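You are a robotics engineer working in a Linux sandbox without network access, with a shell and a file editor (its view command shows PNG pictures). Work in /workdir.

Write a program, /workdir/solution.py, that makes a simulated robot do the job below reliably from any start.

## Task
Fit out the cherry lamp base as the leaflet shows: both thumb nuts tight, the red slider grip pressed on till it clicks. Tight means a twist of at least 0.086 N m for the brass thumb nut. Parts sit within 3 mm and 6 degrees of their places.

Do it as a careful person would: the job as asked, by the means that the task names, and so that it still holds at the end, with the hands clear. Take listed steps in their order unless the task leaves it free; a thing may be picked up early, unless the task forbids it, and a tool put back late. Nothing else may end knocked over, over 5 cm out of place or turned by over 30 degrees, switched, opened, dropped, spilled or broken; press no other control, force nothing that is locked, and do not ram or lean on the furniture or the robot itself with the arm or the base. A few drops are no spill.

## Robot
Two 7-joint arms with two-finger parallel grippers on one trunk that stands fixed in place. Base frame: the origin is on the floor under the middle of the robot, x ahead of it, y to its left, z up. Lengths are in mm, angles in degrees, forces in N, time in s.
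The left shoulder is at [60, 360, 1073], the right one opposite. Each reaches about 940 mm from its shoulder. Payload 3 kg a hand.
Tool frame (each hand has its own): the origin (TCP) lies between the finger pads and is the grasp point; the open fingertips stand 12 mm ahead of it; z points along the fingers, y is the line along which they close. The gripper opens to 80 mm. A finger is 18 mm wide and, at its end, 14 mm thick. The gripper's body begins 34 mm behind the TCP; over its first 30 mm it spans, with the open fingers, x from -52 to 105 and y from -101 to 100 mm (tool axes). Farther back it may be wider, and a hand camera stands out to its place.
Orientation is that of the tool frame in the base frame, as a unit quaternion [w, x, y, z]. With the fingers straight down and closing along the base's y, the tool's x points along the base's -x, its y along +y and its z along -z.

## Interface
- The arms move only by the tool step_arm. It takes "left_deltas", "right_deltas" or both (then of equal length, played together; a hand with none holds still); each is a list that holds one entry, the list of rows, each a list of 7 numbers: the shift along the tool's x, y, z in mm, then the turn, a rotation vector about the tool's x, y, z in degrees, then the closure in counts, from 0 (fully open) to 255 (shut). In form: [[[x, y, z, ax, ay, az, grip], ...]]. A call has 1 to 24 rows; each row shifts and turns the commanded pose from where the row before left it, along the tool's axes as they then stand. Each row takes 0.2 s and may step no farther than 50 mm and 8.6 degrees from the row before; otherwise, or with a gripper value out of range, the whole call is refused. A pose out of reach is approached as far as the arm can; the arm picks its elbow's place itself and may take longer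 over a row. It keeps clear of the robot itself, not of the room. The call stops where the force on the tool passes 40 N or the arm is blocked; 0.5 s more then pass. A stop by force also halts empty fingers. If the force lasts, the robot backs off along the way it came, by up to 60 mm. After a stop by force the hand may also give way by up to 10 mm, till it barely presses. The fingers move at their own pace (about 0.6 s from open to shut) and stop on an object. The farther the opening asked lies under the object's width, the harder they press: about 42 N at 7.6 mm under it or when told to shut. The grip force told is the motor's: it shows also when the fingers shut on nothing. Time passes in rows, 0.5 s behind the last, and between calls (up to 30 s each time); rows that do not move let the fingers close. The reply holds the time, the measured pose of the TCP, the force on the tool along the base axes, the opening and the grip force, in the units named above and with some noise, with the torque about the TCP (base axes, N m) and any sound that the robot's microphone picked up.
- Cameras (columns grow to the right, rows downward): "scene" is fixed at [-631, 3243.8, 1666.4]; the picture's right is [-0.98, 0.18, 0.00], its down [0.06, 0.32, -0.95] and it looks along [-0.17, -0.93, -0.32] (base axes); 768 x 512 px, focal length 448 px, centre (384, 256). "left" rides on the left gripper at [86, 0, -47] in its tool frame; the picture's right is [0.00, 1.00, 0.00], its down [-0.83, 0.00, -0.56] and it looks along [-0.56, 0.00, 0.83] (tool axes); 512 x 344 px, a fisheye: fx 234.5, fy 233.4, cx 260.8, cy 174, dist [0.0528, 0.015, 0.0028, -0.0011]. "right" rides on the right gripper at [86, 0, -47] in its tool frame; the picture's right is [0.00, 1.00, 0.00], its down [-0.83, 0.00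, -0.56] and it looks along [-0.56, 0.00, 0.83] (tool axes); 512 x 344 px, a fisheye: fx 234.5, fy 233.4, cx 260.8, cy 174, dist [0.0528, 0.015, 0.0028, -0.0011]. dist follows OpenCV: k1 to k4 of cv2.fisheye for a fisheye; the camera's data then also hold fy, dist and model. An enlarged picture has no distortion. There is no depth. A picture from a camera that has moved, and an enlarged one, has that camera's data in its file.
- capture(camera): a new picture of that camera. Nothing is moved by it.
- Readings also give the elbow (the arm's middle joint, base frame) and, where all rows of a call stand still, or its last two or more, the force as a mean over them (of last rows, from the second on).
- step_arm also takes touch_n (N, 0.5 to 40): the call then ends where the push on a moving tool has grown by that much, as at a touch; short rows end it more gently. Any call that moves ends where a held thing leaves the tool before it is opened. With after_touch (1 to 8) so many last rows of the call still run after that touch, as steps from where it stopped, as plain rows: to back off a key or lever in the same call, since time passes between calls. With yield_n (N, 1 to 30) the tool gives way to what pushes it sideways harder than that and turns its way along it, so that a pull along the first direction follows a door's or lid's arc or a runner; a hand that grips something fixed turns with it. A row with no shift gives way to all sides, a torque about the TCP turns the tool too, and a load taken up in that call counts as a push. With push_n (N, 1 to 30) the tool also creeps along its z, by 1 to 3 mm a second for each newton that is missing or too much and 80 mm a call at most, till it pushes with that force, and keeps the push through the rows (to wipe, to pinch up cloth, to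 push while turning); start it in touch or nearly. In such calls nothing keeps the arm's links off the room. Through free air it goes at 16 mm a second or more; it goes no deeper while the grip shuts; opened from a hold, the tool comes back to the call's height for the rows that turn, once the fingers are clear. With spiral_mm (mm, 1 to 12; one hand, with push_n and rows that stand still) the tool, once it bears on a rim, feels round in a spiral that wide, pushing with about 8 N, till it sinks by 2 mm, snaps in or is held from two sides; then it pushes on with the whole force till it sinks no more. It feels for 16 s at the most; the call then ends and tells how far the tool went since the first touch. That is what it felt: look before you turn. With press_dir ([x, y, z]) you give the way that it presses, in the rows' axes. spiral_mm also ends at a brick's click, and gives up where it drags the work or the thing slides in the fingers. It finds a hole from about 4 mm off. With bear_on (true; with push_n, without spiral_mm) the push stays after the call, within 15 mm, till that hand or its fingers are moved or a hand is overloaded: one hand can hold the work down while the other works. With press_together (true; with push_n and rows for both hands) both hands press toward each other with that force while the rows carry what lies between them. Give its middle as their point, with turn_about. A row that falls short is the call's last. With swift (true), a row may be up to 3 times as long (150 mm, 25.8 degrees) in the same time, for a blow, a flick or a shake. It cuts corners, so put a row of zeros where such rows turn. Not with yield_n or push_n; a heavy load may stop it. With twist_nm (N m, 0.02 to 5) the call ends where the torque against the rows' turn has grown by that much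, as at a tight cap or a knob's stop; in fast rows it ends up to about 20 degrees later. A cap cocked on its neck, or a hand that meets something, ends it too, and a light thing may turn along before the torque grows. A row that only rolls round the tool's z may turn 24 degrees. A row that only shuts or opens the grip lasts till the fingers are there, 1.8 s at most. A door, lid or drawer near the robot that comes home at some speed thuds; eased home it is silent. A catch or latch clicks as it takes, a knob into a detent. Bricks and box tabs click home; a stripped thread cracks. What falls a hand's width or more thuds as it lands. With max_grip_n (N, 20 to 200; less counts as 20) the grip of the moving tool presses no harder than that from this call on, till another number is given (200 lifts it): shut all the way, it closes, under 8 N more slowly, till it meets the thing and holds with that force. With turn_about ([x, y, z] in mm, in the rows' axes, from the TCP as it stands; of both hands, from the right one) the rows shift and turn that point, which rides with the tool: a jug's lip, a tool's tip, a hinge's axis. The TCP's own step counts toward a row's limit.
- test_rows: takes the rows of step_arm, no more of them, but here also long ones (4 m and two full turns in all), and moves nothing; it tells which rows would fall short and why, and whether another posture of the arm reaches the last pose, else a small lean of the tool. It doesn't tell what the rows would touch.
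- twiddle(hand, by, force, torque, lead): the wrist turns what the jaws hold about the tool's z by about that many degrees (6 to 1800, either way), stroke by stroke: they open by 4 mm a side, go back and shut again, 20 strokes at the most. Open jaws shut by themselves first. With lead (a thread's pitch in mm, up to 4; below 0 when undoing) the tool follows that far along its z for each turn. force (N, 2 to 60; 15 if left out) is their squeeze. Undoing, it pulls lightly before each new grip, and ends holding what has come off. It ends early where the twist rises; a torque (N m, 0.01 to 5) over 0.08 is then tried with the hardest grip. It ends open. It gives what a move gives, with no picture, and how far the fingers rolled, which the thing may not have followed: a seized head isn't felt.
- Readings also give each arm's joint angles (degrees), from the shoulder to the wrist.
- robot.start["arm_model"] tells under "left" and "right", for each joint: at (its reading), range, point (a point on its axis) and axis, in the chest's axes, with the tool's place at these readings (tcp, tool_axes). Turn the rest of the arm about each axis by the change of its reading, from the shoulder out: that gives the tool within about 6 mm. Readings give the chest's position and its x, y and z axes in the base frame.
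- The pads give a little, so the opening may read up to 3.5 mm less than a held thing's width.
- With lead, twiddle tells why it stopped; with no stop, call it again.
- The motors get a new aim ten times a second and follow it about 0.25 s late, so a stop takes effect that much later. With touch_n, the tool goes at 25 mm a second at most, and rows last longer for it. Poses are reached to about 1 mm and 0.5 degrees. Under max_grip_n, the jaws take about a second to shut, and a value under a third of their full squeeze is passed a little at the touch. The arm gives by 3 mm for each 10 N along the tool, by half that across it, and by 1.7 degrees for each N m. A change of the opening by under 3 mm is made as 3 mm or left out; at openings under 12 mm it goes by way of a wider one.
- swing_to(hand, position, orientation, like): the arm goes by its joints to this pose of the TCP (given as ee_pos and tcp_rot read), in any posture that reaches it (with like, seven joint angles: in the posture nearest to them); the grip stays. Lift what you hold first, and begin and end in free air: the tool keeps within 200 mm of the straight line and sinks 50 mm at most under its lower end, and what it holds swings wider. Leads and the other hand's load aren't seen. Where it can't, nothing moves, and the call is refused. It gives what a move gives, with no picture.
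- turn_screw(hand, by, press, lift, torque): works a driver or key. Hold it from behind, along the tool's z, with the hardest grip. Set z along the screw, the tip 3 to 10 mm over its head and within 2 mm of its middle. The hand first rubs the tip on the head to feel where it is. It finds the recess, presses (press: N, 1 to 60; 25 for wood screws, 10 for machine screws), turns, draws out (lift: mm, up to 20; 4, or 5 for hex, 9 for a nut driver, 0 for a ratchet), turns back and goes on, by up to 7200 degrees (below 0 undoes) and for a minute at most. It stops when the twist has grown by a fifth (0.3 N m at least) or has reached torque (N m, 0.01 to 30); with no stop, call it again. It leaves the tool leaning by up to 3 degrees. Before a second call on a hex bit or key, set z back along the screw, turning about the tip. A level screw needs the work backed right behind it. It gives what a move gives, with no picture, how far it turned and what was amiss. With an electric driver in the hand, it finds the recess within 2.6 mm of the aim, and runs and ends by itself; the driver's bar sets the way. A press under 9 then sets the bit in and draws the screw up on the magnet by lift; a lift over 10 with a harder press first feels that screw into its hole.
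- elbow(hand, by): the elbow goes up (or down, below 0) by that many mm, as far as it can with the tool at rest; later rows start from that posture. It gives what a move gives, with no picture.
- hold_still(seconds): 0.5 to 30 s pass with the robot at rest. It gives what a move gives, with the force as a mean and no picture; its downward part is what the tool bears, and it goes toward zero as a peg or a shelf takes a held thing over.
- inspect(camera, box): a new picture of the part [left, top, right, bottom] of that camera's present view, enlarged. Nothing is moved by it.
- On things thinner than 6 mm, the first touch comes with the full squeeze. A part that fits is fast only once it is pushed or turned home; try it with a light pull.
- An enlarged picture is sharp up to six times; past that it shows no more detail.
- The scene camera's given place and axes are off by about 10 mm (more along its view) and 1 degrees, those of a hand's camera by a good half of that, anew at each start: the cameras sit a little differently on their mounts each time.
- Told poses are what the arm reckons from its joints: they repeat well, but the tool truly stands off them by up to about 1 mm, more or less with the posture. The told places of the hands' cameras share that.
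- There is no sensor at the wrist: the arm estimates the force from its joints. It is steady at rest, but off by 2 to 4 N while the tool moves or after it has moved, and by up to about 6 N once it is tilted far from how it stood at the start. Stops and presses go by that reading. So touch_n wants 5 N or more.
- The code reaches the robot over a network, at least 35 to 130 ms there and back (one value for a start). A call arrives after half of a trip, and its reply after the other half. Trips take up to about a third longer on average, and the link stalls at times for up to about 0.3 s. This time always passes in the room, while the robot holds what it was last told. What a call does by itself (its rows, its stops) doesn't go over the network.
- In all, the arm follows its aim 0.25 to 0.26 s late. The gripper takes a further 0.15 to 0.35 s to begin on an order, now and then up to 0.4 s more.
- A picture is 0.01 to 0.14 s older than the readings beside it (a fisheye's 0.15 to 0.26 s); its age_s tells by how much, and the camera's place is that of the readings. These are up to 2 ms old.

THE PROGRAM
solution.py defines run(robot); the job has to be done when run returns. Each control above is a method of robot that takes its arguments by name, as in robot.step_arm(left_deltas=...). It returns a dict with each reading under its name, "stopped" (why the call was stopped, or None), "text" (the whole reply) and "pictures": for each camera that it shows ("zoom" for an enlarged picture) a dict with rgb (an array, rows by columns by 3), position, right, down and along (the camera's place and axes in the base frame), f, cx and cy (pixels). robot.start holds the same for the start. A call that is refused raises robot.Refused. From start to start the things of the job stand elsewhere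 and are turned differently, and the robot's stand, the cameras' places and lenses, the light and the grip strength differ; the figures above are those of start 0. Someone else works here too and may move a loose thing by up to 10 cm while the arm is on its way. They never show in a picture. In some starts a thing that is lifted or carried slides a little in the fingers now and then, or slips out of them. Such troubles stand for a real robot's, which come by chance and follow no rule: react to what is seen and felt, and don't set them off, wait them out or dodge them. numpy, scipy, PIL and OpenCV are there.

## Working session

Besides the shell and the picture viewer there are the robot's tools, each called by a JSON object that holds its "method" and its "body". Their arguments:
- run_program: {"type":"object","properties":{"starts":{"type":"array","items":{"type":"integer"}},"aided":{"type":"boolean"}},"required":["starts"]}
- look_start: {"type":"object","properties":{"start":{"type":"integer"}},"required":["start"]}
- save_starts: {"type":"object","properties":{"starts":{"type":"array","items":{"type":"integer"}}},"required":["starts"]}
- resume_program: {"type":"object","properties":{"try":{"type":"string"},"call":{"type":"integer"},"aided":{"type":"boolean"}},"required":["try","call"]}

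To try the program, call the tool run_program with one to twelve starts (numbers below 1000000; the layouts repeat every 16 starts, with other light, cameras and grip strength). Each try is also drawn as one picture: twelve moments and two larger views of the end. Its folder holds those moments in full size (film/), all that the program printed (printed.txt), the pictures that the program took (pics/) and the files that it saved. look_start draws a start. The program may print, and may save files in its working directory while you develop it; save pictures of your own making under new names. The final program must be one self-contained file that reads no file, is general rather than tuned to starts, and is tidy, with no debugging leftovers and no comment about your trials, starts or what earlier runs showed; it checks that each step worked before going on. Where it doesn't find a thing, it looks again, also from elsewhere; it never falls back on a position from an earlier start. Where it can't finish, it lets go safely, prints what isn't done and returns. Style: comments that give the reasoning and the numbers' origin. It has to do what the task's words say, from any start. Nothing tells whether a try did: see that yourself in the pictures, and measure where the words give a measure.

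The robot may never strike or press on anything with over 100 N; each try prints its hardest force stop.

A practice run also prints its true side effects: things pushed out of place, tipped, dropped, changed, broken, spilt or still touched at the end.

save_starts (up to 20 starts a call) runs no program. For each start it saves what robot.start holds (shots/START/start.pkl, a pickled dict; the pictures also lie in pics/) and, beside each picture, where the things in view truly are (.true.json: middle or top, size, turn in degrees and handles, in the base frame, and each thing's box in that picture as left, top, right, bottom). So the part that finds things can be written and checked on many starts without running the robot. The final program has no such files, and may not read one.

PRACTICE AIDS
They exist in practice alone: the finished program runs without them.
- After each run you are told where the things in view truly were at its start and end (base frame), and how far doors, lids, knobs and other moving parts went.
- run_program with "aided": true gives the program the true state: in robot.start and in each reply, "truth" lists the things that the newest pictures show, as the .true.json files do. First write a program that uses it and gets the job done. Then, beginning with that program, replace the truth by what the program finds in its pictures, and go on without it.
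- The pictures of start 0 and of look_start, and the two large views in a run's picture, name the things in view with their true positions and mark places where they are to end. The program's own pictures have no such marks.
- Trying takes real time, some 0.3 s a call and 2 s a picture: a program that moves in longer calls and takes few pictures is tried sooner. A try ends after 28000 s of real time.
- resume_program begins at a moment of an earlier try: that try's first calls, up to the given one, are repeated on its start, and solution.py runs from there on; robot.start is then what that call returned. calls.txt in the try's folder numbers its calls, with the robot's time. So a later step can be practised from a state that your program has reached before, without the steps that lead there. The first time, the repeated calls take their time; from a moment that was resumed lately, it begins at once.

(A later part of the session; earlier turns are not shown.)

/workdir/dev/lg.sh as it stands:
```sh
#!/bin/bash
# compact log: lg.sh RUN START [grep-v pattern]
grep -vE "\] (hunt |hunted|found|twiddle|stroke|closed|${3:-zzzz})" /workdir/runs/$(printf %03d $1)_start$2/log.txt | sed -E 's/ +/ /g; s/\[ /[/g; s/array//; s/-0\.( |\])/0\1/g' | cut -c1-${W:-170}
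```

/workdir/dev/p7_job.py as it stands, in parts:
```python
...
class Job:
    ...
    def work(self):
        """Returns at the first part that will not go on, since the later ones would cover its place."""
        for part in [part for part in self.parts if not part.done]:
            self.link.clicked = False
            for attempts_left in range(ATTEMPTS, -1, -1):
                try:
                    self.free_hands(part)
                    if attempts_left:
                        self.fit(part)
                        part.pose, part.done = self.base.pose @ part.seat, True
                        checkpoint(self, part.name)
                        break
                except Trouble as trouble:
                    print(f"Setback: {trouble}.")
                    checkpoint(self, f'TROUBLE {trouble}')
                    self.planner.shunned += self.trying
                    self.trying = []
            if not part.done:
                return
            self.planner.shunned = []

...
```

```bash
cd /workdir; W=150 dev/lg.sh 37 1 "load|base|sight|down|pull|press|stem| HEARD" | sed 's/ elbow \[[^]]*\]//; s/checkpoint //; s/ cost [0-9.]*//' | cut -c1-140
```

```text
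[59 c53] plan pocket liner right merit 11.0 w 42.6 at [0. 0. 30.] leans 0 0 yaws 11 81 clear [12. 3.] to seat
[91 c69] HEARD: thud
[91 c69] TROUBLE PRACTICE DROP pocket liner
[108 c81] result pocket liner 159 [649.83 -129.24 740.3 0. 0. 9.15] 0
[108 c81] plan pocket liner right merit 10.8 w 42.6 at [0. 0. 30.] leans 0 0 yaws -171 81 clear [12. 3.] to seat
[179 c120] check pocket liner 0.38 [0.01 -0.3 0.4 0.08 -0.24 0.46] True #11
[179 c120] pocket liner
[179 c120] plan dimmer module right merit 8.7 w 24.1 at [-2. 0. 37.] leans 17 17 yaws -2 81 clear [12. 5.] to seat
[201 c136] HEARD: thud
[201 c136] TROUBLE PRACTICE DROP dimmer module
[217 c148] result dimmer module 265 [814.02 44.05 740.3 0. 0. 133.33] 0
[217 c148] plan dimmer module left merit 8.5 w 24.1 at [-1. 0. 36.] leans 8 8 yaws -47 0 clear [12. 12.] to (([652., -37.]), 0)
[288 c177] plan dimmer module right merit 11.0 w 24.1 at [0. 0. 36.] leans 0 0 yaws 0 81 clear [12. 3.] to seat
[336 c219] check dimmer module 0.62 [0.21 -0.17 0.35 0.3 -0.18 -0.28] True #25
[336 c219] dimmer module
[336 c219] plan dimmer insert right merit 10.8 w 34.4 at [0. 0. 14.] leans 0 0 yaws -55 81 clear [8. 3.] to seat
[364 c237] TROUBLE PRACTICE DROP dimmer insert
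[383 c250] result dimmer insert 161 [724.07 -128.24 786.3 0. 0. 68.49] 0
[383 c250] plan dimmer insert left merit 8.7 w 66.8 at [0 -1. 15.] leans 8 8 yaws -22 -60 clear [12. 8.] to (([622., -87.]), 0)
[453 c279] plan dimmer insert right merit 11.0 w 34.4 at [0. 0. 14.] leans 0 0 yaws 30 81 clear [12. 3.] to seat
[496 c315] check dimmer insert 0.79 [0.01 -0.05 0.63 0.27 -0.21 0.01] True #39
[496 c315] dimmer insert
[496 c315] plan switch plate right merit 11.0 w 61.5 at [0. 0. 15.] leans 0 0 yaws 0 81 clear [12. 3.] to seat
[518 c331] TROUBLE PRACTICE DROP switch plate
[538 c344] result switch plate 385 [746.42 -170.79 796.86 11.38 -12.08 -92.5 ] 15
[538 c344] plan switch plate right merit 5.1 w 20.5 at [44. 2. 16.] leans 3 12 yaws -3 0 clear [12. 12.] to (([582., -157.]), 0
[604 c372] plan switch plate right merit 10.9 w 61.5 at [0. 0. 15.] leans 0 0 yaws 90 81 clear [12. 3.] to seat
[654 c420] check switch plate 0.66 [-0.77 0.49 0.31 -0.13 0.05 -0.04] True #54
[654 c420] switch plate
[654 c420] plan thumb nut right merit 14.3 w 15.8 at [0. 0. 13.] leans 0 0 yaws -60 66 clear [12. 12.] to seat
[676 c436] HEARD: thud
[676 c436] TROUBLE PRACTICE DROP thumb nut
[692 c448] result thumb nut 54 [650.52 -279.64 740.3 0 0 -98.81] 0
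[692 c448] plan thumb nut right merit 7.5 w 15.8 at [-5. 0. 13.] leans 0 0 yaws 81 30 clear [3. 12.] to (([572., 
[755 c475] plan thumb nut right merit 14.4 w 15.8 at [0. 0. 13.] leans 0 0 yaws 15 66 clear [12. 12.] to seat
[774 c491] HEARD: thud
[774 c491] TROUBLE PRACTICE DROP thumb nut
[793 c504] result thumb nut 0
[931 c601] result thumb nut 62 [696.15 -430.5 740.3 0 0 -98.81] 0
[931 c601] plan thumb nut right merit 14.4 w 15.8 at [0. 0. 13.] leans 0 0 yaws 36 66 clear [12. 12.] to seat
[1192 c649] check thumb nut 0.68 [0.88 -0.78 -0.33 0.6 0.41 0 ] True #78
[1192 c649] thumb nut
[1300 c745] result thumb nut 0
[1349 c760] result thumb nut 40 [699.92 -147.56 747.8 41.93 -72.41 49.6 ] 80
[1349 c760] plan thumb nut right merit -34.3 w 10.7 at [-5. -16. 6.] leans 21 48 yaws 156 -25 clear [0. 5.] to (([572., -147.]
[1387 c765] STOP: step_arm stopped in row 4 (right hand): the force on the tool changed by as much as was asked; the 
[1387 c765] TROUBLE the fingers landed 37 mm too high at the thumb nut
[1413 c782] result thumb nut 34 [695.18 -155.09 747.62 -70.25 -48.56 -92.76] 74
[1413 c782] plan thumb nut left merit -19.7 w 10.7 at [8. -16. 5.] leans 20 35 yaws -22 30 clear [2. 3.] to ((
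[1478 c801] result thumb nut 35 [695.5 -155.37 747.67 -70.42 -50.56 -90.36] 76
[1478 c801] plan thumb nut right merit -8.6 w 10.7 at [-13. 6. 5.] leans 15 10 yaws -19 15 clear [3. 12.] to (([6
[1562 c842] result thumb nut 51 [631.61 -76.08 747.9 -55.17 -75.04 -57.04] 88
[1562 c842] plan thumb nut right merit 0.4 w 15.8 at [8. 0. 8.] leans 18 48 yaws -73 0 clear [12. 5.] to (([582., -97.]), 22)
[1652 c885] result thumb nut 62 [584.15 -96.79 740.3 0 0 -98.79] 0
[1652 c885] plan thumb nut right merit 14.4 w 15.8 at [0. 0. 13.] leans 0 0 yaws 6 66 clear [12. 12.] to seat
[1703 c902] HEARD: thud
[1703 c902] TROUBLE PRACTICE DROP thumb nut
[1720 c914] result thumb nut 42 [593.58 -93.68 747.9 -72.55 -64.75 -75.01] 88
[1720 c914] plan thumb nut right merit 0.5 w 15.8 at [8. 0. 8.] leans 18 48 yaws -97 0 clear [12. 5.] to (([582., -97.]), 22)
[1806 c956] result thumb nut 63 [584.05 -97.54 740.3 0 0 -98.79] 0
[1806 c956] plan thumb nut right merit 14.4 w 15.8 at [0. 0. 13.] leans 0 0 yaws -24 66 clear [12. 12.] to seat
[1859 c973] HEARD: thud
[1859 c973] TROUBLE PRACTICE DROP thumb nut
[1878 c986] result thumb nut 46 [655.89 -273.45 747.86 -10.08 -83.67 -11.18] 84
[1878 c986] plan thumb nut left merit 0.8 w 15.8 at [7. 0. 17.] leans 27 48 yaws -14 30 clear [5. 8.] to (([572.
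[1930 c1001] STOP: step_arm stopped in row 3 (left hand): the held thing left the tool; the commanded pose is now the 
[1932 c1002] TROUBLE the left hand was stopped on its way up: stopped in row 3 (left hand): the held thing left the tool; the commanded pos
[1957 c1018] result thumb nut 46 [652.14 -269.7 747.9 -10.33 -88.32 -10.56] 89
[1957 c1018] plan thumb nut right merit -0.2 w 15.8 at [8. 0. 8.] leans 19 48 yaws -13 30 clear [8. 5.] to (([652., -377.]), 22
[2015 c1037] TROUBLE the thumb nut does not sit in the fingers as it should
[2050 c1063] result thumb nut 65 [657.09 -377.45 740.3 0 0 -98.79] 0
[2050 c1063] plan thumb nut right merit 14.4 w 15.8 at [0. 0. 13.] leans 0 0 yaws 6 66 clear [12. 12.] to seat
[2304 c1108] check thumb nut 0.74 [0.09 -0.91 0.41 0.47 -0.03 0 ] True #147
[2304 c1108] thumb nut
[2304 c1108] plan slider grip right merit 14.3 w 26.7 at [0. 0. 14.] leans 0 0 yaws 5 81 clear [12. 12.] to seat
[2326 c1124] TROUBLE PRACTICE DROP slider grip
[2345 c1137] result slider grip 65 [648.67 -177.11 746.78 52.13 77.63 -49.2 ] 90
[2345 c1137] plan slider grip left merit -1.1 w 12.7 at [13. 0 6.] leans 2 0 yaws -155 30 clear [8. 12.] to (([60
[2439 c1180] result slider grip 83 [597.19 -195.23 746.39 46.35 79.38 -46.45] 89
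[2439 c1180] plan slider grip left merit 1.7 w 26.7 at [8. 0. 3.] leans 2 0 yaws 120 15 clear [8. 12.] to (([602
[2539 c1226] result slider grip 95 [603.24 -206.88 747.79 122.93 13.72 -112.92] 94
[2539 c1226] plan slider grip right merit -0.6 w 26.7 at [12. 0. 10.] leans 33 48 yaws 16 0 clear [5. 5.] to ((
[2631 c1271] result slider grip 61 [572.25 -165.55 753.16 179.4 -4.98 0.84] 179
[2631 c1271] plan slider grip right merit -5.1 w 11.9 at [0. 4. -7.] leans 34 48 yaws -93 0 clear [8. 8.] to ((
[2716 c1313] result slider grip 66 [561.5 -167.77 753.71 67.15 70.83 70.68] 89
[2716 c1313] plan slider grip right merit 3.5 w 11.9 at [0 -6. 17.] leans 42 35 yaws 2 0 clear [12. 5.] to (([572., -167.]), 
[2804 c1355] result slider grip 66 [575.48 -166.67 753.25 127.14 -127.33 1.9 ] 179
[2804 c1355] plan slider grip right merit -5.1 w 11.9 at [0 -6. -6.] leans 47 35 yaws 0 0 clear [8. 5.] to (([
[2875 c1385] TROUBLE no grasp on the slider grip leaves room at its seat
[2898 c1401] result slider grip 73 [570.71 -166.83 753.71 68.01 70.93 70.24] 90
[2898 c1401] plan slider grip right merit 3.5 w 11.9 at [0 -6. 17.] leans 43 35 yaws 2 30 clear [12. 5.] to (([572., -167.]),
[2989 c1444] result slider grip 76 [574.49 -166.27 740.3 0. 0. -59.47] 0
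[2989 c1444] plan slider grip right merit 14.2 w 26.7 at [0. 0. 14.] leans 0 0 yaws -59 81 clear [12. 12.] to seat
[3040 c1463] HEARD: thud
[3040 c1463] TROUBLE PRACTICE DROP slider grip
[3056 c1475] result slider grip 0
[3142 c1528] result slider grip 69 [645.44 -314.87 740.3 0. 0. -21.69] 0
[3142 c1528] plan slider grip right merit 13.0 w 11.9 at [0. 0. 14.] leans 0 0 yaws 68 -9 clear [8. 5.] to seat
[3188 c1544] TROUBLE PRACTICE DROP slider grip
[3204 c1556] result slider grip 53 [755.33 -180.6 796.97 0. 0. 81.75] 0
[3204 c1556] plan slider grip right merit 13.6 w 26.7 at [0. 0. 14.] leans 0 0 yaws 82 81 clear [8. 12.] to seat
[3262 c1589] HEARD: snap
[3269 c1595] check slider grip 0.67 [0 0.12 -0.33 -0.18 -0.11 0.14] True #224
[3269 c1595] slider grip
[3269 c1595] plan pierced dome right merit 14.1 w 47.2 at [0. 0. 20.] leans 0 0 yaws 0 6 clear [12. 8.] to seat
[3292 c1611] HEARD: thud
[3292 c1611] TROUBLE PRACTICE DROP pierced dome
[3309 c1623] result pierced dome 80 [650.11 -273.95 740.3 0 0 -98.96] 0
[3309 c1623] plan pierced dome right merit 14.1 w 47.2 at [0. 0. 20.] leans 0 0 yaws 6 6 clear [12. 8.] to seat
[3361 c1638] STOP: step_arm stopped in row 5 (right hand): the held thing left the tool; the commanded pose is now the
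[3362 c1639] TROUBLE the right hand was stopped on its way up: stopped in row 5 (right hand): the held thing left the tool; the commanded p
[3384 c1655] result pierced dome 78 [649.01 -186.74 777.52 95.97 -150.53 1.46] 178
[3384 c1655] plan pierced dome right merit -2.2 w 47.2 at [5. 0. 5.] leans 39 48 yaws 20 0 clear [8. 12.] to (([572., -167.])
[3474 c1698] result pierced dome 78 [573.97 -168.61 764.1 -0.04 -90.15 -0.04] 90
[3474 c1698] plan pierced dome right merit 3.5 w 47.2 at [7. 0. 15.] leans 28 48 yaws 0 0 clear [12. 12.] to (([572., -167.])
[3565 c1742] result pierced dome 77 [565.05 -167.06 740.3 0 0 -98.96] 0
[3565 c1742] plan pierced dome right merit 14.1 w 47.2 at [0. 0. 20.] leans 0 0 yaws 6 6 clear [12. 8.] to seat
[3639 c1779] check pierced dome 0.5 [-0.79 -0.16 0.79 -0.03 -0.06 0. ] True #255
[3639 c1779] pierced dome
```

```bash
cd /workdir/dev; wc -l p*.py x_*.py; cat lg.sh; cat build.sh
```

```text
   378 p1_shapes.py
   400 p2_vision.py
   242 p3_arm.py
   207 p4_room.py
   365 p5_survey.py
   185 p6_plan.py
   386 p7_job.py
    31 x_drop.py
    23 x_hand.py
     8 x_hunt.py
    46 x_log.py
     5 x_resume.py
    26 x_scan.py
    21 x_slip.py
    20 x_t1.py
    10 x_t2.py
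    16 x_t3.py
    28 x_t4.py
    27 x_t5.py
  2424 total
#!/bin/bash
# compact log: lg.sh RUN START [grep-v pattern]
grep -vE "\] (hunt |hunted|found|twiddle|stroke|closed|${3:-zzzz})" /workdir/runs/$(printf %03d $1)_start$2/log.txt | sed -E 's/ +/ /g; s/\[ /[/g; s/array//; s/-0\.( |\])/0\1/g' | cut -c1-${W:-170}
#!/bin/bash
# usage: build.sh [extra.py ...]   (extra files are appended: test code)
cd /workdir/dev
cat p1_shapes.py > ../solution.py
for f in p2_vision.py p3_arm.py p4_room.py p5_survey.py p6_plan.py p7_job.py "$@"; do [ -f $f ] && { echo >> ../solution.py; cat $f >> ../solution.py; }; done
python -c "import ast;ast.parse(open('/workdir/solution.py').read())" && wc -l ../solution.py
```

```bash
cd /workdir/dev; cat p7_job.py
```

```text
# ------------------------------------------------------------------------------ handling

TOUCH = 8.0         # N; the arm's estimate of the force is off by up to 6
STEP = 1.5          # of a descent by feel
HELD_BACK = 1.5     # a free arm lands within 1 mm of its aim; held back this far, it presses with 4 N
# The fits have 0.8 to 1.2 mm of play, so these shifts in the hand's x and y cover 2 mm around the aim.
SEARCH = ((0, 0), (1, 0), (-1, 0), (0, 1), (0, -1), (2, 0), (-2, 0), (1.3, 1.3), (-1.3, -1.3), (1.3, -1.3), (-1.3, 1.3))
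# Spreads of a held part's pose about the pads: x level and along them, y from pad to pad, z up.
JUST_GRIPPED = (0.4, 0.8, 0.4, 0.4, 0.6, 1.0)
CARRIED = (0.25, 0.2, 3.0, 0.3, 4.0, 0.4)       # it can slide down or swing about the pads
SEEN = 0.32         # of a part's edges; in the right place they reach 0.4 to 0.8, elsewhere 0.25 at most
PITCH = 0.7         # of the studs' M4 thread; a nut runs down in six turns
TIGHTEN = 0.12      # N m; the task's 0.086 with room for the error of the wrist's estimate
ATTEMPTS = 8        # for each part


class Job:
    """Fits the parts one after the other."""

    def __init__(self, link, parts):
        self.link, self.parts = link, parts
        self.arms = [Arm(link, name) for name in ("left", "right")]
        self.survey = Survey(self.arms, parts)
        self.room, self.base = self.survey.room, self.survey.base
        self.planner = Planner(self.survey)
        self.trying = []        # the poses of a hand that the present step counts on

    def fitted(self):
        return [part for part in self.parts if part.done]

    def off_seat(self, part, pose):
        """How far a pose is beside the seat and over it, and by how much it is turned from it."""
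        off = inv(self.base.pose @ part.seat) @ pose
        turned = tilt_of(off) if part.round else min(norm(turn_vector(axes)) for axes in (off @ part.turns)[:, :3, :3])
        return norm(off[:2, 3]), off[2, 3], turned

    def in_place(self, part, pose):
        """The task allows 3 mm and 6 degrees; the rest is for the error of the measurement."""
        beside, over, turned = self.off_seat(part, pose)
        return np.hypot(beside, over) < 2.5 and turned < 4

    # Looking

    def sight(self, arm, part):
        """Takes a close look at a part that lies free; says whether it is there."""
        view = arm.zoom_on(part.outline(12))
        pivot = frame(part.pose[:3, 3])
        seen = Pivoted(part.shape, pivot, inv(pivot) @ part.pose)
        support = Fit([view], [(seen, part.spread(LEVEL))], self.survey.bodies(part)).search()
        log('sight', part.name, round(support, 2), six(inv(pivot) @ seen.pose), view=view, bodies=[seen])
        found = Body(part.shape, seen.pose @ seen.inner)
        if support < SEEN or not self.survey.coloured_like(part, found, [view]):
            return False
        part.pose = found.pose
        return True

    def look_at_load(self, arm, part, spread):
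        """Measures how the part sits between the pads; says whether it was seen there.

        One picture tells little about depth, so the fit may only move the part as it can have moved.
        """
        if not arm.holding:
            raise Trouble(f"the {part.name} has slipped out of the fingers")
        view = arm.zoom_on(Body(part.shape, arm.pose @ arm.held).outline(6), most=344)
        pads = upright(view.tool @ frame((0, 0, 8)))
        seen = Pivoted(part.shape, pads, inv(pads) @ view.tool @ arm.held)
        support = Fit([view], [(seen, part.spread(spread))]).search()
        log('load', part.name, round(support, 2), six(inv(pads) @ seen.pose), arm.opening, view=view, bodies=[seen])
        if support > SEEN:
            arm.hold(part, inv(view.tool) @ seen.pose @ seen.inner)
        return support > SEEN

    def check_load(self, arm, part):
        if not self.look_at_load(arm, part, CARRIED):
            raise Trouble(f"the {part.name} does not sit in the fingers as it should")

    def look_at_base(self, arm, part):
        """Measures the base from over the seat, where the arm's own errors are those of the fitting."""
        view = arm.zoom_on(self.survey.base_middle(), most=300)
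        screens = self.fitted() + ([] if arm.held is None else [Body(part.shape, arm.pose @ arm.held)])
        seen = Body(self.base.shape, self.base.pose)
        support = Fit([view], [(seen, (1, 1, 0.05, 0.02, 0.02, 0.4))], screens).refine(10)
        if support < 0.45:
            support = Fit([view], [(seen, (6, 6, 0.05, 0.02, 0.02, 3))], screens).search()
        log('base', round(support, 2), six(inv(self.base.pose) @ seen.pose), view=view, bodies=[seen], screens=screens + [seen])
        if support < SEEN:
            self.survey.stale = True
            raise Trouble("the lamp base is not where it was")
        self.survey.move_base(seen.pose)

    def look_at_stem(self, arm, part):
        """The slider's stem shares the module's play on the studs; returns where it is on the base."""
        stem = Body(stem_shape(), self.base.pose)
        view = arm.zoom_on(stem.outline(8))
        support = Fit([view], [(stem, (0.8, 0.8, 0.2, 0.02, 0.02, 0.3))], [Body(part.shape, arm.pose @ arm.held)]).search()
        log('stem', round(support, 2), six(inv(self.base.pose) @ stem.pose), view=view, bodies=[stem])
        return frame((inv(self.base.pose) @ stem.pose)[:3, 3] * (1, 1, 0) * (support > 0.4))

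    def seated(self, arm, part):
        """Whether the picture shows the part in its seat."""
        seen = Body(part.shape, self.base.pose @ part.seat)
        view = arm.zoom_on(seen.outline(8), most=344)
        others = [self.base, *self.fitted()]
        support = Fit([view], [(seen, part.spread((0.7, 0.7, 2, 1.5, 1.5, 1.5)))], others).search()
        log('check', part.name, round(support, 2), six(inv(self.base.pose @ part.seat) @ seen.pose), self.survey.coloured_like(part, seen, [view]), view=view, bodies=[seen], screens=others + [seen])
        return support > SEEN and self.in_place(part, seen.pose)

    # Moving

    def rise(self, arm, by=HOVER):
        """Draws the hand up, the first stretch with care: what it holds may be hooked on something."""
        start = arm.pose
        stopped = arm.line(backed(start, 14), 5, touch_n=1.5 * TOUCH) or arm.line(backed(start, by), 12)
        if stopped:
            self.let_go(arm)
            raise Trouble(f"the {arm.name} hand was stopped on its way up: {stopped}")

    def feel_down(self, arm, goal, mouth):
        """Lowers the hand to `goal`, the last stretch step by step; returns how far above it stuck.

        The told pose shows a touch far sooner than the estimated force. Above `mouth` the hand is
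        still free, and its aim is corrected by what it missed the last step by.
        """
        up = upright(goal)[:3, 2]

        def over():
            return (arm.pose - goal)[:3, 3] @ up
        heights = np.arange(0, mouth + 2.5 * STEP, STEP)[::-1]
        if over() < heights[0] + 25 or not arm.line(backed(goal, heights[0] + 20), 12, touch_n=TOUCH):
            arm.line(backed(goal, heights[0] + STEP), 5, touch_n=TOUCH)
        bias = np.zeros(3)
        for height in heights:
            if over() > height + STEP + HELD_BACK or (arm.held is not None and not arm.holding):
                break
            if height + STEP > mouth:
                bias -= 0.5 * ((arm.pose - goal)[:3, 3] - over() * up)
            arm.line(frame(bias) @ backed(goal, height))
        log('down', (arm.pose - goal)[:3, 3].round(1), arm.reading('force'))
        return over()

    def let_go(self, arm):
        arm.open_to(jaws_for(arm.opening))
        arm.hold(None, None)

    def hover(self, arm, hand, width):
        """Brings an empty hand over a pose, open for a part of that width."""
        self.room.update(self.survey.bodies())
        self.room.park(self.room.other(arm))
        arm.open_to(jaws_for(width))
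        self.room.travel(arm, hand, HOVER)

    def approach(self, part):
        """Brings a hand over the part, wherever that lies by now. Returns the way planned for it."""
        for _ in range(4):
            self.survey.locate(part)
            way = self.planner.plan(part)
            if way is None:
                part.lose()
                raise Trouble(f"no hand has the room and the reach to take the {part.name}")
            part.pose = way.pose
            self.trying = [way.pose @ way.grasp.tool]
            self.hover(way.arm, way.pose @ way.grasp.tool, way.grasp.width)
            if not self.sight(way.arm, part):
                part.lose()
            elif norm((part.pose - way.pose)[:3, 3]) < 3:
                return way
        raise Trouble(f"the {part.name} is never where it was seen")

    def pick(self, part):
        way = self.approach(part)
        arm, grasp, pose = way.arm, way.grasp, part.pose
        part.pose, part.left_at = None, pose[:3, 3]
        short = self.feel_down(arm, pose @ grasp.tool, 0)
        if short > 2:
            raise Trouble(f"the fingers landed {short:.0f} mm too high at the {part.name}")
        arm.open_to(0, max_grip_n=part.squeeze)
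        log('closed', arm.opening, grasp.width, arm.reading('grasp_force'))
        if abs(arm.opening - grasp.width + 1) > 3:      # the pads give a little
            raise Trouble(f"the fingers closed to {arm.opening:.1f} mm on the {part.name}, not to {grasp.width}")
        held = inv(arm.pose) @ pose
        held[1, 3] -= apply(held, grasp.tool[:3, 3])[1]     # the closing fingers have centred it
        arm.gripped = arm.opening
        arm.hold(part, held)
        self.look_at_load(arm, part, JUST_GRIPPED)      # it may be hidden here; it is checked again later
        self.room.update(self.survey.bodies())
        self.rise(arm)
        return way

    def carry(self, arm, part, goal):
        """Brings the part in the hand over `goal`."""
        self.trying = [goal @ inv(arm.held)]
        self.room.travel(arm, goal @ inv(arm.held), HOVER)

    def put_down(self, arm, part, goal):
        short = self.feel_down(arm, raised(goal @ inv(arm.held), -0.3), 3)
        level = arm.holding and short < 2 and tilt_of(goal) < 6
        part.pose = flat(*goal[:2, 3], BENCH_Z, yaw_of(goal)) if level else None
        self.let_go(arm)
        self.rise(arm)

    def bring(self, part):
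        """Gets the part over its seat. Returns the arm, and the pose on the base to lower it to."""
        for _ in range(6):
            way = self.pick(part)
            on_base = inv(self.base.pose) @ way.goal
            self.carry(way.arm, part, way.goal)
            self.check_load(way.arm, part)
            if way.final:
                self.look_at_base(way.arm, part)
                return way.arm, on_base
            self.put_down(way.arm, part, way.goal)
        raise Trouble(f"no grasp on the {part.name} leaves room at its seat")

    def insert(self, arm, part, on_base, taken):
        """Lowers the part till `taken` says that it has gone in, trying round about the aim."""
        for x, y in SEARCH:
            hand = self.base.pose @ on_base @ inv(arm.held)
            across = hand[:3, 1]
            if taken(frame(x * np.cross(across, (0, 0, 1)) + y * across) @ hand):
                return
            arm.line(raised(arm.pose, 6), 3)
            self.check_load(arm, part)      # the touch may have tipped it
        raise Trouble(f"the {part.name} does not go into its place")

    # The three kinds of fitting

    def lay_in(self, arm, part, on_base):
        self.insert(arm, part, on_base, lambda hand: self.feel_down(arm, hand, part.mouth - part.drop) < 2.2)
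        self.let_go(arm)

    def screw_on(self, arm, part, on_base):
        def caught(hand):
            """Turns the nut on the stud's tip. Once the thread has taken it, it resists a light pull."""
            start = raised(hand, -1.7)
            end = start @ arm.held @ flat(0, 0, 0, -120) @ inv(arm.held)
            self.feel_down(arm, start, 1.7)     # the arm's give makes 4 N of the 1.7 mm
            arm.line(end)
            touch = arm.pose
            arm.line(raised(touch, 3), 2)       # about 5 N; at 11 the base begins to tip
            lifted = (arm.pose - touch)[2, 3]
            log('pull', round(lifted, 1), arm.reading('force'))
            if lifted < 1.2:
                arm.line(raised(end, 1.7))
            return lifted < 1.2
        self.insert(arm, part, on_base, caught)
        arm.twiddle(90, 15)
        arm.hold(None, None)
        self.run_down(arm, part, part.mouth - PITCH / 2)

    def run_down(self, arm, part, over):
        """Screws down a nut that stands `over` its seat between the open fingers, and tightens it."""
        # The tool's axis is the stud's, so that the strokes don't drag the base about, and
        # the fingertips are 4 mm up the nut, so that they will pass over the insert.
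        seat = self.base.pose @ part.seat
        self.feel_down(arm, hand_down(seat[:3, 3] + (0, 0, over + 4 + 12), yaw_of(arm.aim @ hand_down((0, 0, 0)))), 0)
        due, stops = over / PITCH * 360, 0
        # The twist is a noisy estimate. Two stops count once the turns are made, four in a row before.
        while stops < (2 if due < 180 else 4):
            if due < -3 * 360:
                raise Trouble(f"the {part.name} turns on without getting tight")
            rolled, stopped = arm.twiddle(*((min(720, due - 120), 15) if due > 240 else (240, 40)))
            log('twiddle', rolled, stopped, (arm.pose - seat)[:3, 3].round(1), round(due - rolled))
            if stopped and "twist" not in stopped:
                raise Trouble(f"the {part.name} was lost while turning it: {stopped}")
            due -= max(rolled, 10)
            stops = stops + 1 if stopped else stops * (due < 180)
        # A last stroke with the hardest grip: the pads only slip at well over the twist asked for.
        arm.open_to(0, max_grip_n=part.squeeze)
        arm.rows([(0, 0, 0, 0, 0, 4)] * 8)
        log('stroke', arm.opening, arm.reading('grasp_force'))
        self.let_go(arm)

    def press(self, arm):
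        """Pushes straight down till the click; push fits go home under 25 N or less."""
        start = arm.pose
        for depth in np.arange(2, 23, 2):       # the arm gives by 1 mm for each 1.7 N
            if self.link.clicked or arm.reading("force")[2] > 32 or arm.line(raised(start, -depth), 1):
                break
        log('press', depth, self.link.clicked, arm.reading('force'), (arm.pose - start)[:3, 3].round(1))
        arm.line(start, 5)

    def snap_on(self, arm, part, on_base):
        on_base = self.look_at_stem(arm, part) @ on_base
        self.link.clicked = False
        self.insert(arm, part, on_base, lambda hand: self.feel_down(arm, raised(hand, 1.5), part.mouth - 1.5) < 2)
        self.press(arm)
        self.let_go(arm)
        if not self.link.clicked:       # it has slid up between the pads
            self.rise(arm, 25)
            self.press_on_top(arm, part)

    def press_on_top(self, arm, part):
        """Presses the grip home with the tips of the shut fingers, which stand over it."""
        arm.open_to(0)
        top = apply(self.base.pose @ part.seat, (0, 0, part.height + 12))
        self.feel_down(arm, hand_down(top, yaw_of(arm.aim @ hand_down((0, 0, 0)))), part.mouth)
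        self.press(arm)
        if not self.link.clicked:
            raise Trouble(f"the {part.name} has not clicked")

    def go_on_with(self, part, over):
        """Finishes a nut or the grip that is found on its stud or stem already. Returns the arm."""
        way = self.planner.endings(part)[0]
        self.trying = [way.goal @ way.grasp.tool]
        self.hover(way.arm, way.goal @ way.grasp.tool, way.grasp.width)
        part.pose = None
        if part.name == "thumb nut":
            self.run_down(way.arm, part, np.clip(over, 0, part.mouth))
        elif not self.link.clicked:
            self.press_on_top(way.arm, part)
        return way.arm

    def fit(self, part):
        self.survey.locate(part)
        finish = {"thumb nut": self.screw_on, "slider grip": self.snap_on}.get(part.name)
        beside, over, turned = self.off_seat(part, part.pose)
        if not finish and self.in_place(part, part.pose):
            return
        if finish and beside < 2 and over < part.mouth + 1 and turned < 10:
            arm = self.go_on_with(part, over)
        else:
            arm, on_base = self.bring(part)
            (finish or self.lay_in)(arm, part, on_base)
        part.left_at = apply(self.base.pose, part.seat[:3, 3])
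        self.rise(arm)
        if not self.seated(arm, part):
            raise Trouble(f"the {part.name} is not seen to sit in its place")

    def free_hands(self, part):
        """After a setback: sets down what a hand still holds, and lifts the hands clear."""
        for arm in self.arms:
            if arm.holding:
                if arm.pose[2, 3] < HIGH - 60:
                    self.rise(arm, 50)
                goal = self.planner.resting_place(arm, part)
                self.carry(arm, part, goal)
                self.put_down(arm, part, goal)
            elif arm.pose[2, 3] < HIGH - 60:
                self.let_go(arm)
                self.rise(arm)
            arm.hold(None, None)

    def work(self):
        """Returns at the first part that will not go on, since the later ones would cover its place."""
        for part in [part for part in self.parts if not part.done]:
            self.link.clicked = False
            for attempts_left in range(ATTEMPTS, -1, -1):
                try:
                    self.free_hands(part)
                    if attempts_left:
                        self.fit(part)
                        part.pose, part.done = self.base.pose @ part.seat, True
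                        checkpoint(self, part.name)
                        break
                except Trouble as trouble:
                    print(f"Setback: {trouble}.")
                    checkpoint(self, f'TROUBLE {trouble}')
                    self.planner.shunned += self.trying
                    self.trying = []
            if not part.done:
                return
            self.planner.shunned = []

    def leave(self):
        """Clears the hands from the work. A part for which no place was found is let go just over what is below."""
        for arm in self.arms:
            if arm.holding:
                arm.line(raised(arm.pose, BENCH_Z - arm.pose[2, 3]), 5, touch_n=TOUCH)
                self.let_go(arm)
                self.rise(arm)
        self.room.update(self.survey.bodies())
        for arm in self.arms:
            self.room.park(arm)


def run(robot):
    parts = kit()
    try:
        job = Job(Link(robot), parts)
        job.work()
        job.leave()
    except Trouble as trouble:
        print(f"Stopped: {trouble}.")
    missing = [part.name for part in parts if not part.done]
    print(f"Not done: {', '.join(missing)}." if missing else "The lamp base is fitted out.")
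```

```bash
cd /workdir/dev; cat p6_plan.py
```

```text
# ------------------------------------------------------------------------------ planning

# Near the bench, the camera touches at a lean of 38 to its side, the gripper's body at 52 to the other.
LEAN_LIMITS = (-48, 35)
FACES = [frame(axes=turn(way)) for way in ((0, 0, 0), (0, 90, 0), (0, -90, 0), (90, 0, 0), (-90, 0, 0), (180, 0, 0))]
# The part is taken at `pose` and brought to `goal`, which is its seat if the way is `final`.
Way = namedtuple("Way", "merit arm grasp pose goal final")


def joined(first, second):
    """The merit of a way whose ends have these merits: the worse one counts most."""
    return np.minimum(first, second) + 0.2 * (first + second)


def quarters(pose):
    """By how many quarter turns a part is off upright."""
    return round(tilt_of(pose) / 90)


def landing(tool):
    """The face on which a part, held at `tool`, is best set down, as the pose in which it then rests.

    Also the turn by which it will be off that pose as it is let go. None if it can't be set down.
    """
    across = tool[:3, 1]
    for face in FACES:
        up = face[2, :3]
        lean = np.degrees(np.arctan2(tool[:3, 2] @ np.cross(across, up), -tool[:3, 2] @ up))
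        off = lean - np.clip(lean, *LEAN_LIMITS)
        # No part tips over at under 43 degrees from upright, nor at under 16 from its side.
        if abs(across @ up) < 0.3 and abs(off) <= (26 if up[2] > 0.5 else 10):
            return face, frame(axes=turn(off * across))
    return None


def grounded(part, pose, tool=None):
    """The pose at the height at which the part, or the fingers that hold it, come down on z = 0."""
    points = Body(part.shape, pose).outline(0)
    if tool is not None:
        points = np.r_[points, apply(pose @ tool, finger_points(40)) - (0, 0, 1.2)]
    return raised(pose, -points[:, 2].min())


class Planner:
    """Chooses arm and grasp such that the hand has room both where a part is and where it goes."""

    def __init__(self, survey):
        self.survey, self.room = survey, survey.room
        self.shunned = []       # poses of a hand at which something went wrong

    def grazes(self, part, grasp, hand):
        """Whether the open hand, on its way down, would meet the part itself."""
        points = apply(grasp.tool, np.r_[finger_points(jaws_for(grasp.width)), HAND])
        points = points[norm(points, axis=1) < 90]
        up = (grasp.tool @ inv(hand) @ upright(hand))[:3, 2]
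        return part.shape.hides(points, points + HOVER * up, -1.8).any()

    def rate(self, arm, part, poses, grasps, enough=np.inf):
        """The merit of each grasp on the part at each pose: 10 at best, -inf where it can't be had.

        Clearance counts most, then an upright hand; from the robot's side the camera has the best
        light. The costly tests stop once `enough` grasps have passed them.
        """
        tools, widths, costs, _ = (np.array(column * len(poses)) for column in zip(*grasps))
        hands = np.repeat(poses, len(grasps), 0) @ tools
        lean = 180 - tilt_of(hands)
        merit = -0.1 * lean - 1.2 * (lean > 4.5) - 0.4 * hands[:, :2, 0] @ self.room.bench.pose[:2, 0] - costs
        for hand in self.shunned:
            merit -= 1.5 * (norm((hands - hand)[:, :3] * (45, 45, 45, 1), axis=(1, 2)) < 30)
        merit[(lean > 52) | (abs(hands[:, 2, 1]) > 0.65)] = -np.inf
        for width in set(widths):
            some = np.isfinite(merit) & (widths == width)
            kept = self.room.clearance(hands[some], jaws_for(width))
            merit[some] += np.where(kept >= 0, 11 - 11 / kept.clip(0.75), -np.inf)
        order = np.argsort(-merit)[:np.isfinite(merit).sum()]
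        passed = []
        while len(order) and len(passed) < enough:
            some, order = order[:150], order[150:]
            reached = np.isfinite(self.room.postures(arm, backed(hands[some], HOVER), hands[some])[:, 0])
            passed += [i for i in some[reached] if not self.grazes(part, grasps[i % len(grasps)], hands[i])]
        return np.where(np.isin(np.arange(len(merit)), passed), merit, -np.inf).reshape(len(poses), -1)

    def spots(self, part):
        """Roomy places on the mat; at each, poses 15 degrees apart."""
        room = self.room
        free = ndimage.distance_transform_edt(room.heights < 1) * room.CELL
        places = apply(room.bench.pose, list(product(range(-150, 131, 10), range(-220, 271, 10), (0,))))
        gaps = free[room.cells(places)[0]] - norm(np.ptp(part.shape.tops(), axis=0)) / 2
        chosen = []
        for place, gap in sorted(zip(places, gaps), key=lambda pair: -pair[1]):
            if (gap > 6 or not chosen) and len(chosen) < 14 and all(norm(place - other) > 50 for other in chosen):
                chosen.append(place)
        return np.array([flat(*place, yaw) for place in chosen for yaw in range(0, 360, 15)])

    def at_seat(self, arm, part, seat):
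        """The grasps with which the arm can fit the part, the best first, each as a way without a start."""
        grasps = [grasp for grasp in part.grasps if grasp.fits]
        goals = seat @ part.turns
        merits = self.rate(arm, part, goals, grasps)
        if part.name == "thumb nut":        # the hand goes on to turn it by 120 degrees
            merits = np.min([np.roll(merits, steps, 0) for steps in (0, 4, 8)], axis=0)
        return [Way(column.max(), arm, grasp, None, goals[column.argmax()], True)
                for grasp, column in zip(grasps, merits.T) if column.max() > -np.inf]

    def onward(self, part, rest, spots, endings):
        """How well the part could be taken on, if it were to rest so at each of the spots."""
        merit = np.full(len(spots), -np.inf)
        if quarters(rest) == 0:
            ways = [way for arm in self.survey.arms for way in [way for way in endings if way.arm is arm][:3]]
        else:       # the plainest grasps that bring it a quarter turn nearer to upright
            points = np.r_[finger_points(40), HAND]
            grasps = [grasp for grasp in part.grasps if (rest @ grasp.tool)[2, 2] < -0.6 and abs((rest @ grasp.tool)[2, 1]) < 0.05]
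            grasps = [grasp for grasp in grasps for lands in [landing(grasp.tool)]
                      if lands and quarters(lands[0]) < quarters(rest) and apply(rest @ grasp.tool, points)[:, 2].min() > 1]
            ways = [Way(10, arm, grasp, None, None, False)
                    for arm in self.survey.arms for grasp in sorted(grasps, key=lambda grasp: grasp.cost)[:4]]
        for way in ways:
            merits = self.rate(way.arm, part, spots @ rest, [way.grasp])[:, 0]
            if quarters(rest) == 0:
                merits = merits.reshape(-1, len(part.turns), 24 // len(part.turns))
                merits = np.broadcast_to(merits.max(1, keepdims=True), merits.shape).ravel()
            merit = np.maximum(merit, joined(merits, way.merit))
        return merit

    def change_overs(self, part, endings):
        """Ways to set the part down where, or how, it can be taken better."""
        spots, poses, onwards = self.spots(part), part.pose @ part.turns, {}
        options = [(grasp, *lands) for grasp in part.grasps for lands in [landing(grasp.tool)] if lands]
        for left in range(quarters(part.pose) + 2):
            some = [option for option in options if quarters(option[1]) == left]
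            ways = []
            for arm in self.survey.arms if some else ():
                here = self.rate(arm, part, poses, [grasp for grasp, _, _ in some], enough=100)
                for i in np.argsort(-here.max(0))[:min(10, np.isfinite(here.max(0)).sum())]:
                    grasp, face, off = some[i]
                    if id(face) not in onwards:
                        onwards[id(face)] = self.onward(part, grounded(part, face), spots, endings)
                    onward, goals = onwards[id(face)], spots @ grounded(part, face @ off, grasp.tool)
                    merits = np.minimum(joined(here[:, i].max(), self.rate(arm, part, goals, [grasp])[:, 0]), onward)
                    merits += 0.1 * (onward - tilt_of(face @ off @ inv(face))) - 3 - 6 * left
                    fall = goals[0, 2, 3] - (spots[0] @ grounded(part, face @ off))[2, 3]
                    merits -= 0.3 * fall + 0.003 * norm((spots - part.pose)[:, :2, 3], axis=1)
                    ways.append(Way(merits.max(), arm, grasp, poses[here[:, i].argmax()], goals[merits.argmax()], False))
            yield from ways
            if any(way.merit > -3 - 6 * left for way in ways):
                return

    def endings(self, part):
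        self.room.update(self.survey.bodies(part))
        seat = raised(self.survey.base.pose @ part.seat, part.drop)
        endings = sorted((way for arm in self.survey.arms for way in self.at_seat(arm, part, seat)),
                         key=lambda way: -way.merit)
        if not endings:
            raise Trouble(f"no hand has the room and the reach to fit the {part.name}")
        return endings

    def plan(self, part):
        """The way to the part's seat or, where no grasp serves at both ends, to a place to change over."""
        endings, poses, ways = self.endings(part), part.pose @ part.turns, []
        for arm in self.survey.arms:
            mine = [ending for ending in endings if ending.arm is arm]
            if mine and tilt_of(part.pose) < 4:
                here = self.rate(arm, part, poses, [ending.grasp for ending in mine])
                ways += [ending._replace(merit=joined(column.max(), ending.merit), pose=poses[column.argmax()])
                         for ending, column in zip(mine, here.T)]
        if not any(way.merit > 1.1 * joined(10, endings[0].merit) - 4.5 for way in ways):
            ways += self.change_overs(part, endings)
        way = max(ways, key=lambda way: way.merit, default=None)
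        if way is None or way.merit == -np.inf:
            return None
        log('plan', part.name, way.arm.name, 'merit', round(way.merit, 1), 'w', way.grasp.width, 'cost', way.grasp.cost, 'at', way.grasp.tool[:3, 3].round(), 'leans', *[round(180 - tilt_of(p @ way.grasp.tool)) for p in (way.pose, way.goal)], 'yaws', *[round(yaw_of(p @ way.grasp.tool @ np.diag([-1., 1, -1, 1]))) for p in (way.pose, way.goal)], 'clear', self.room.clearance([way.pose @ way.grasp.tool, way.goal @ way.grasp.tool], jaws_for(way.grasp.width)), 'elbow', self.room.postures(way.arm, [way.pose @ way.grasp.tool, way.goal @ way.grasp.tool])[:, 2], 'to', 'seat' if way.final else (way.goal[:2, 3].round(), round(tilt_of(way.goal))))
        return way

    def resting_place(self, arm, part):
        """A pose on a free place in which the arm can let go of the part as it holds it now."""
        self.room.update(self.survey.bodies(part))
        grasp = Grasp(inv(arm.held), arm.opening, 0, False)
        lands = landing(grasp.tool)
        if lands:
            goals = self.spots(part) @ grounded(part, lands[0] @ lands[1], grasp.tool)
            merits = self.rate(arm, part, goals, [grasp])[:, 0] - 0.003 * norm((goals - arm.pose)[:, :2, 3], axis=1)
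            if merits.max() > -np.inf:
                return goals[merits.argmax()]
        raise Trouble(f"there is no free place for the {part.name}")
```

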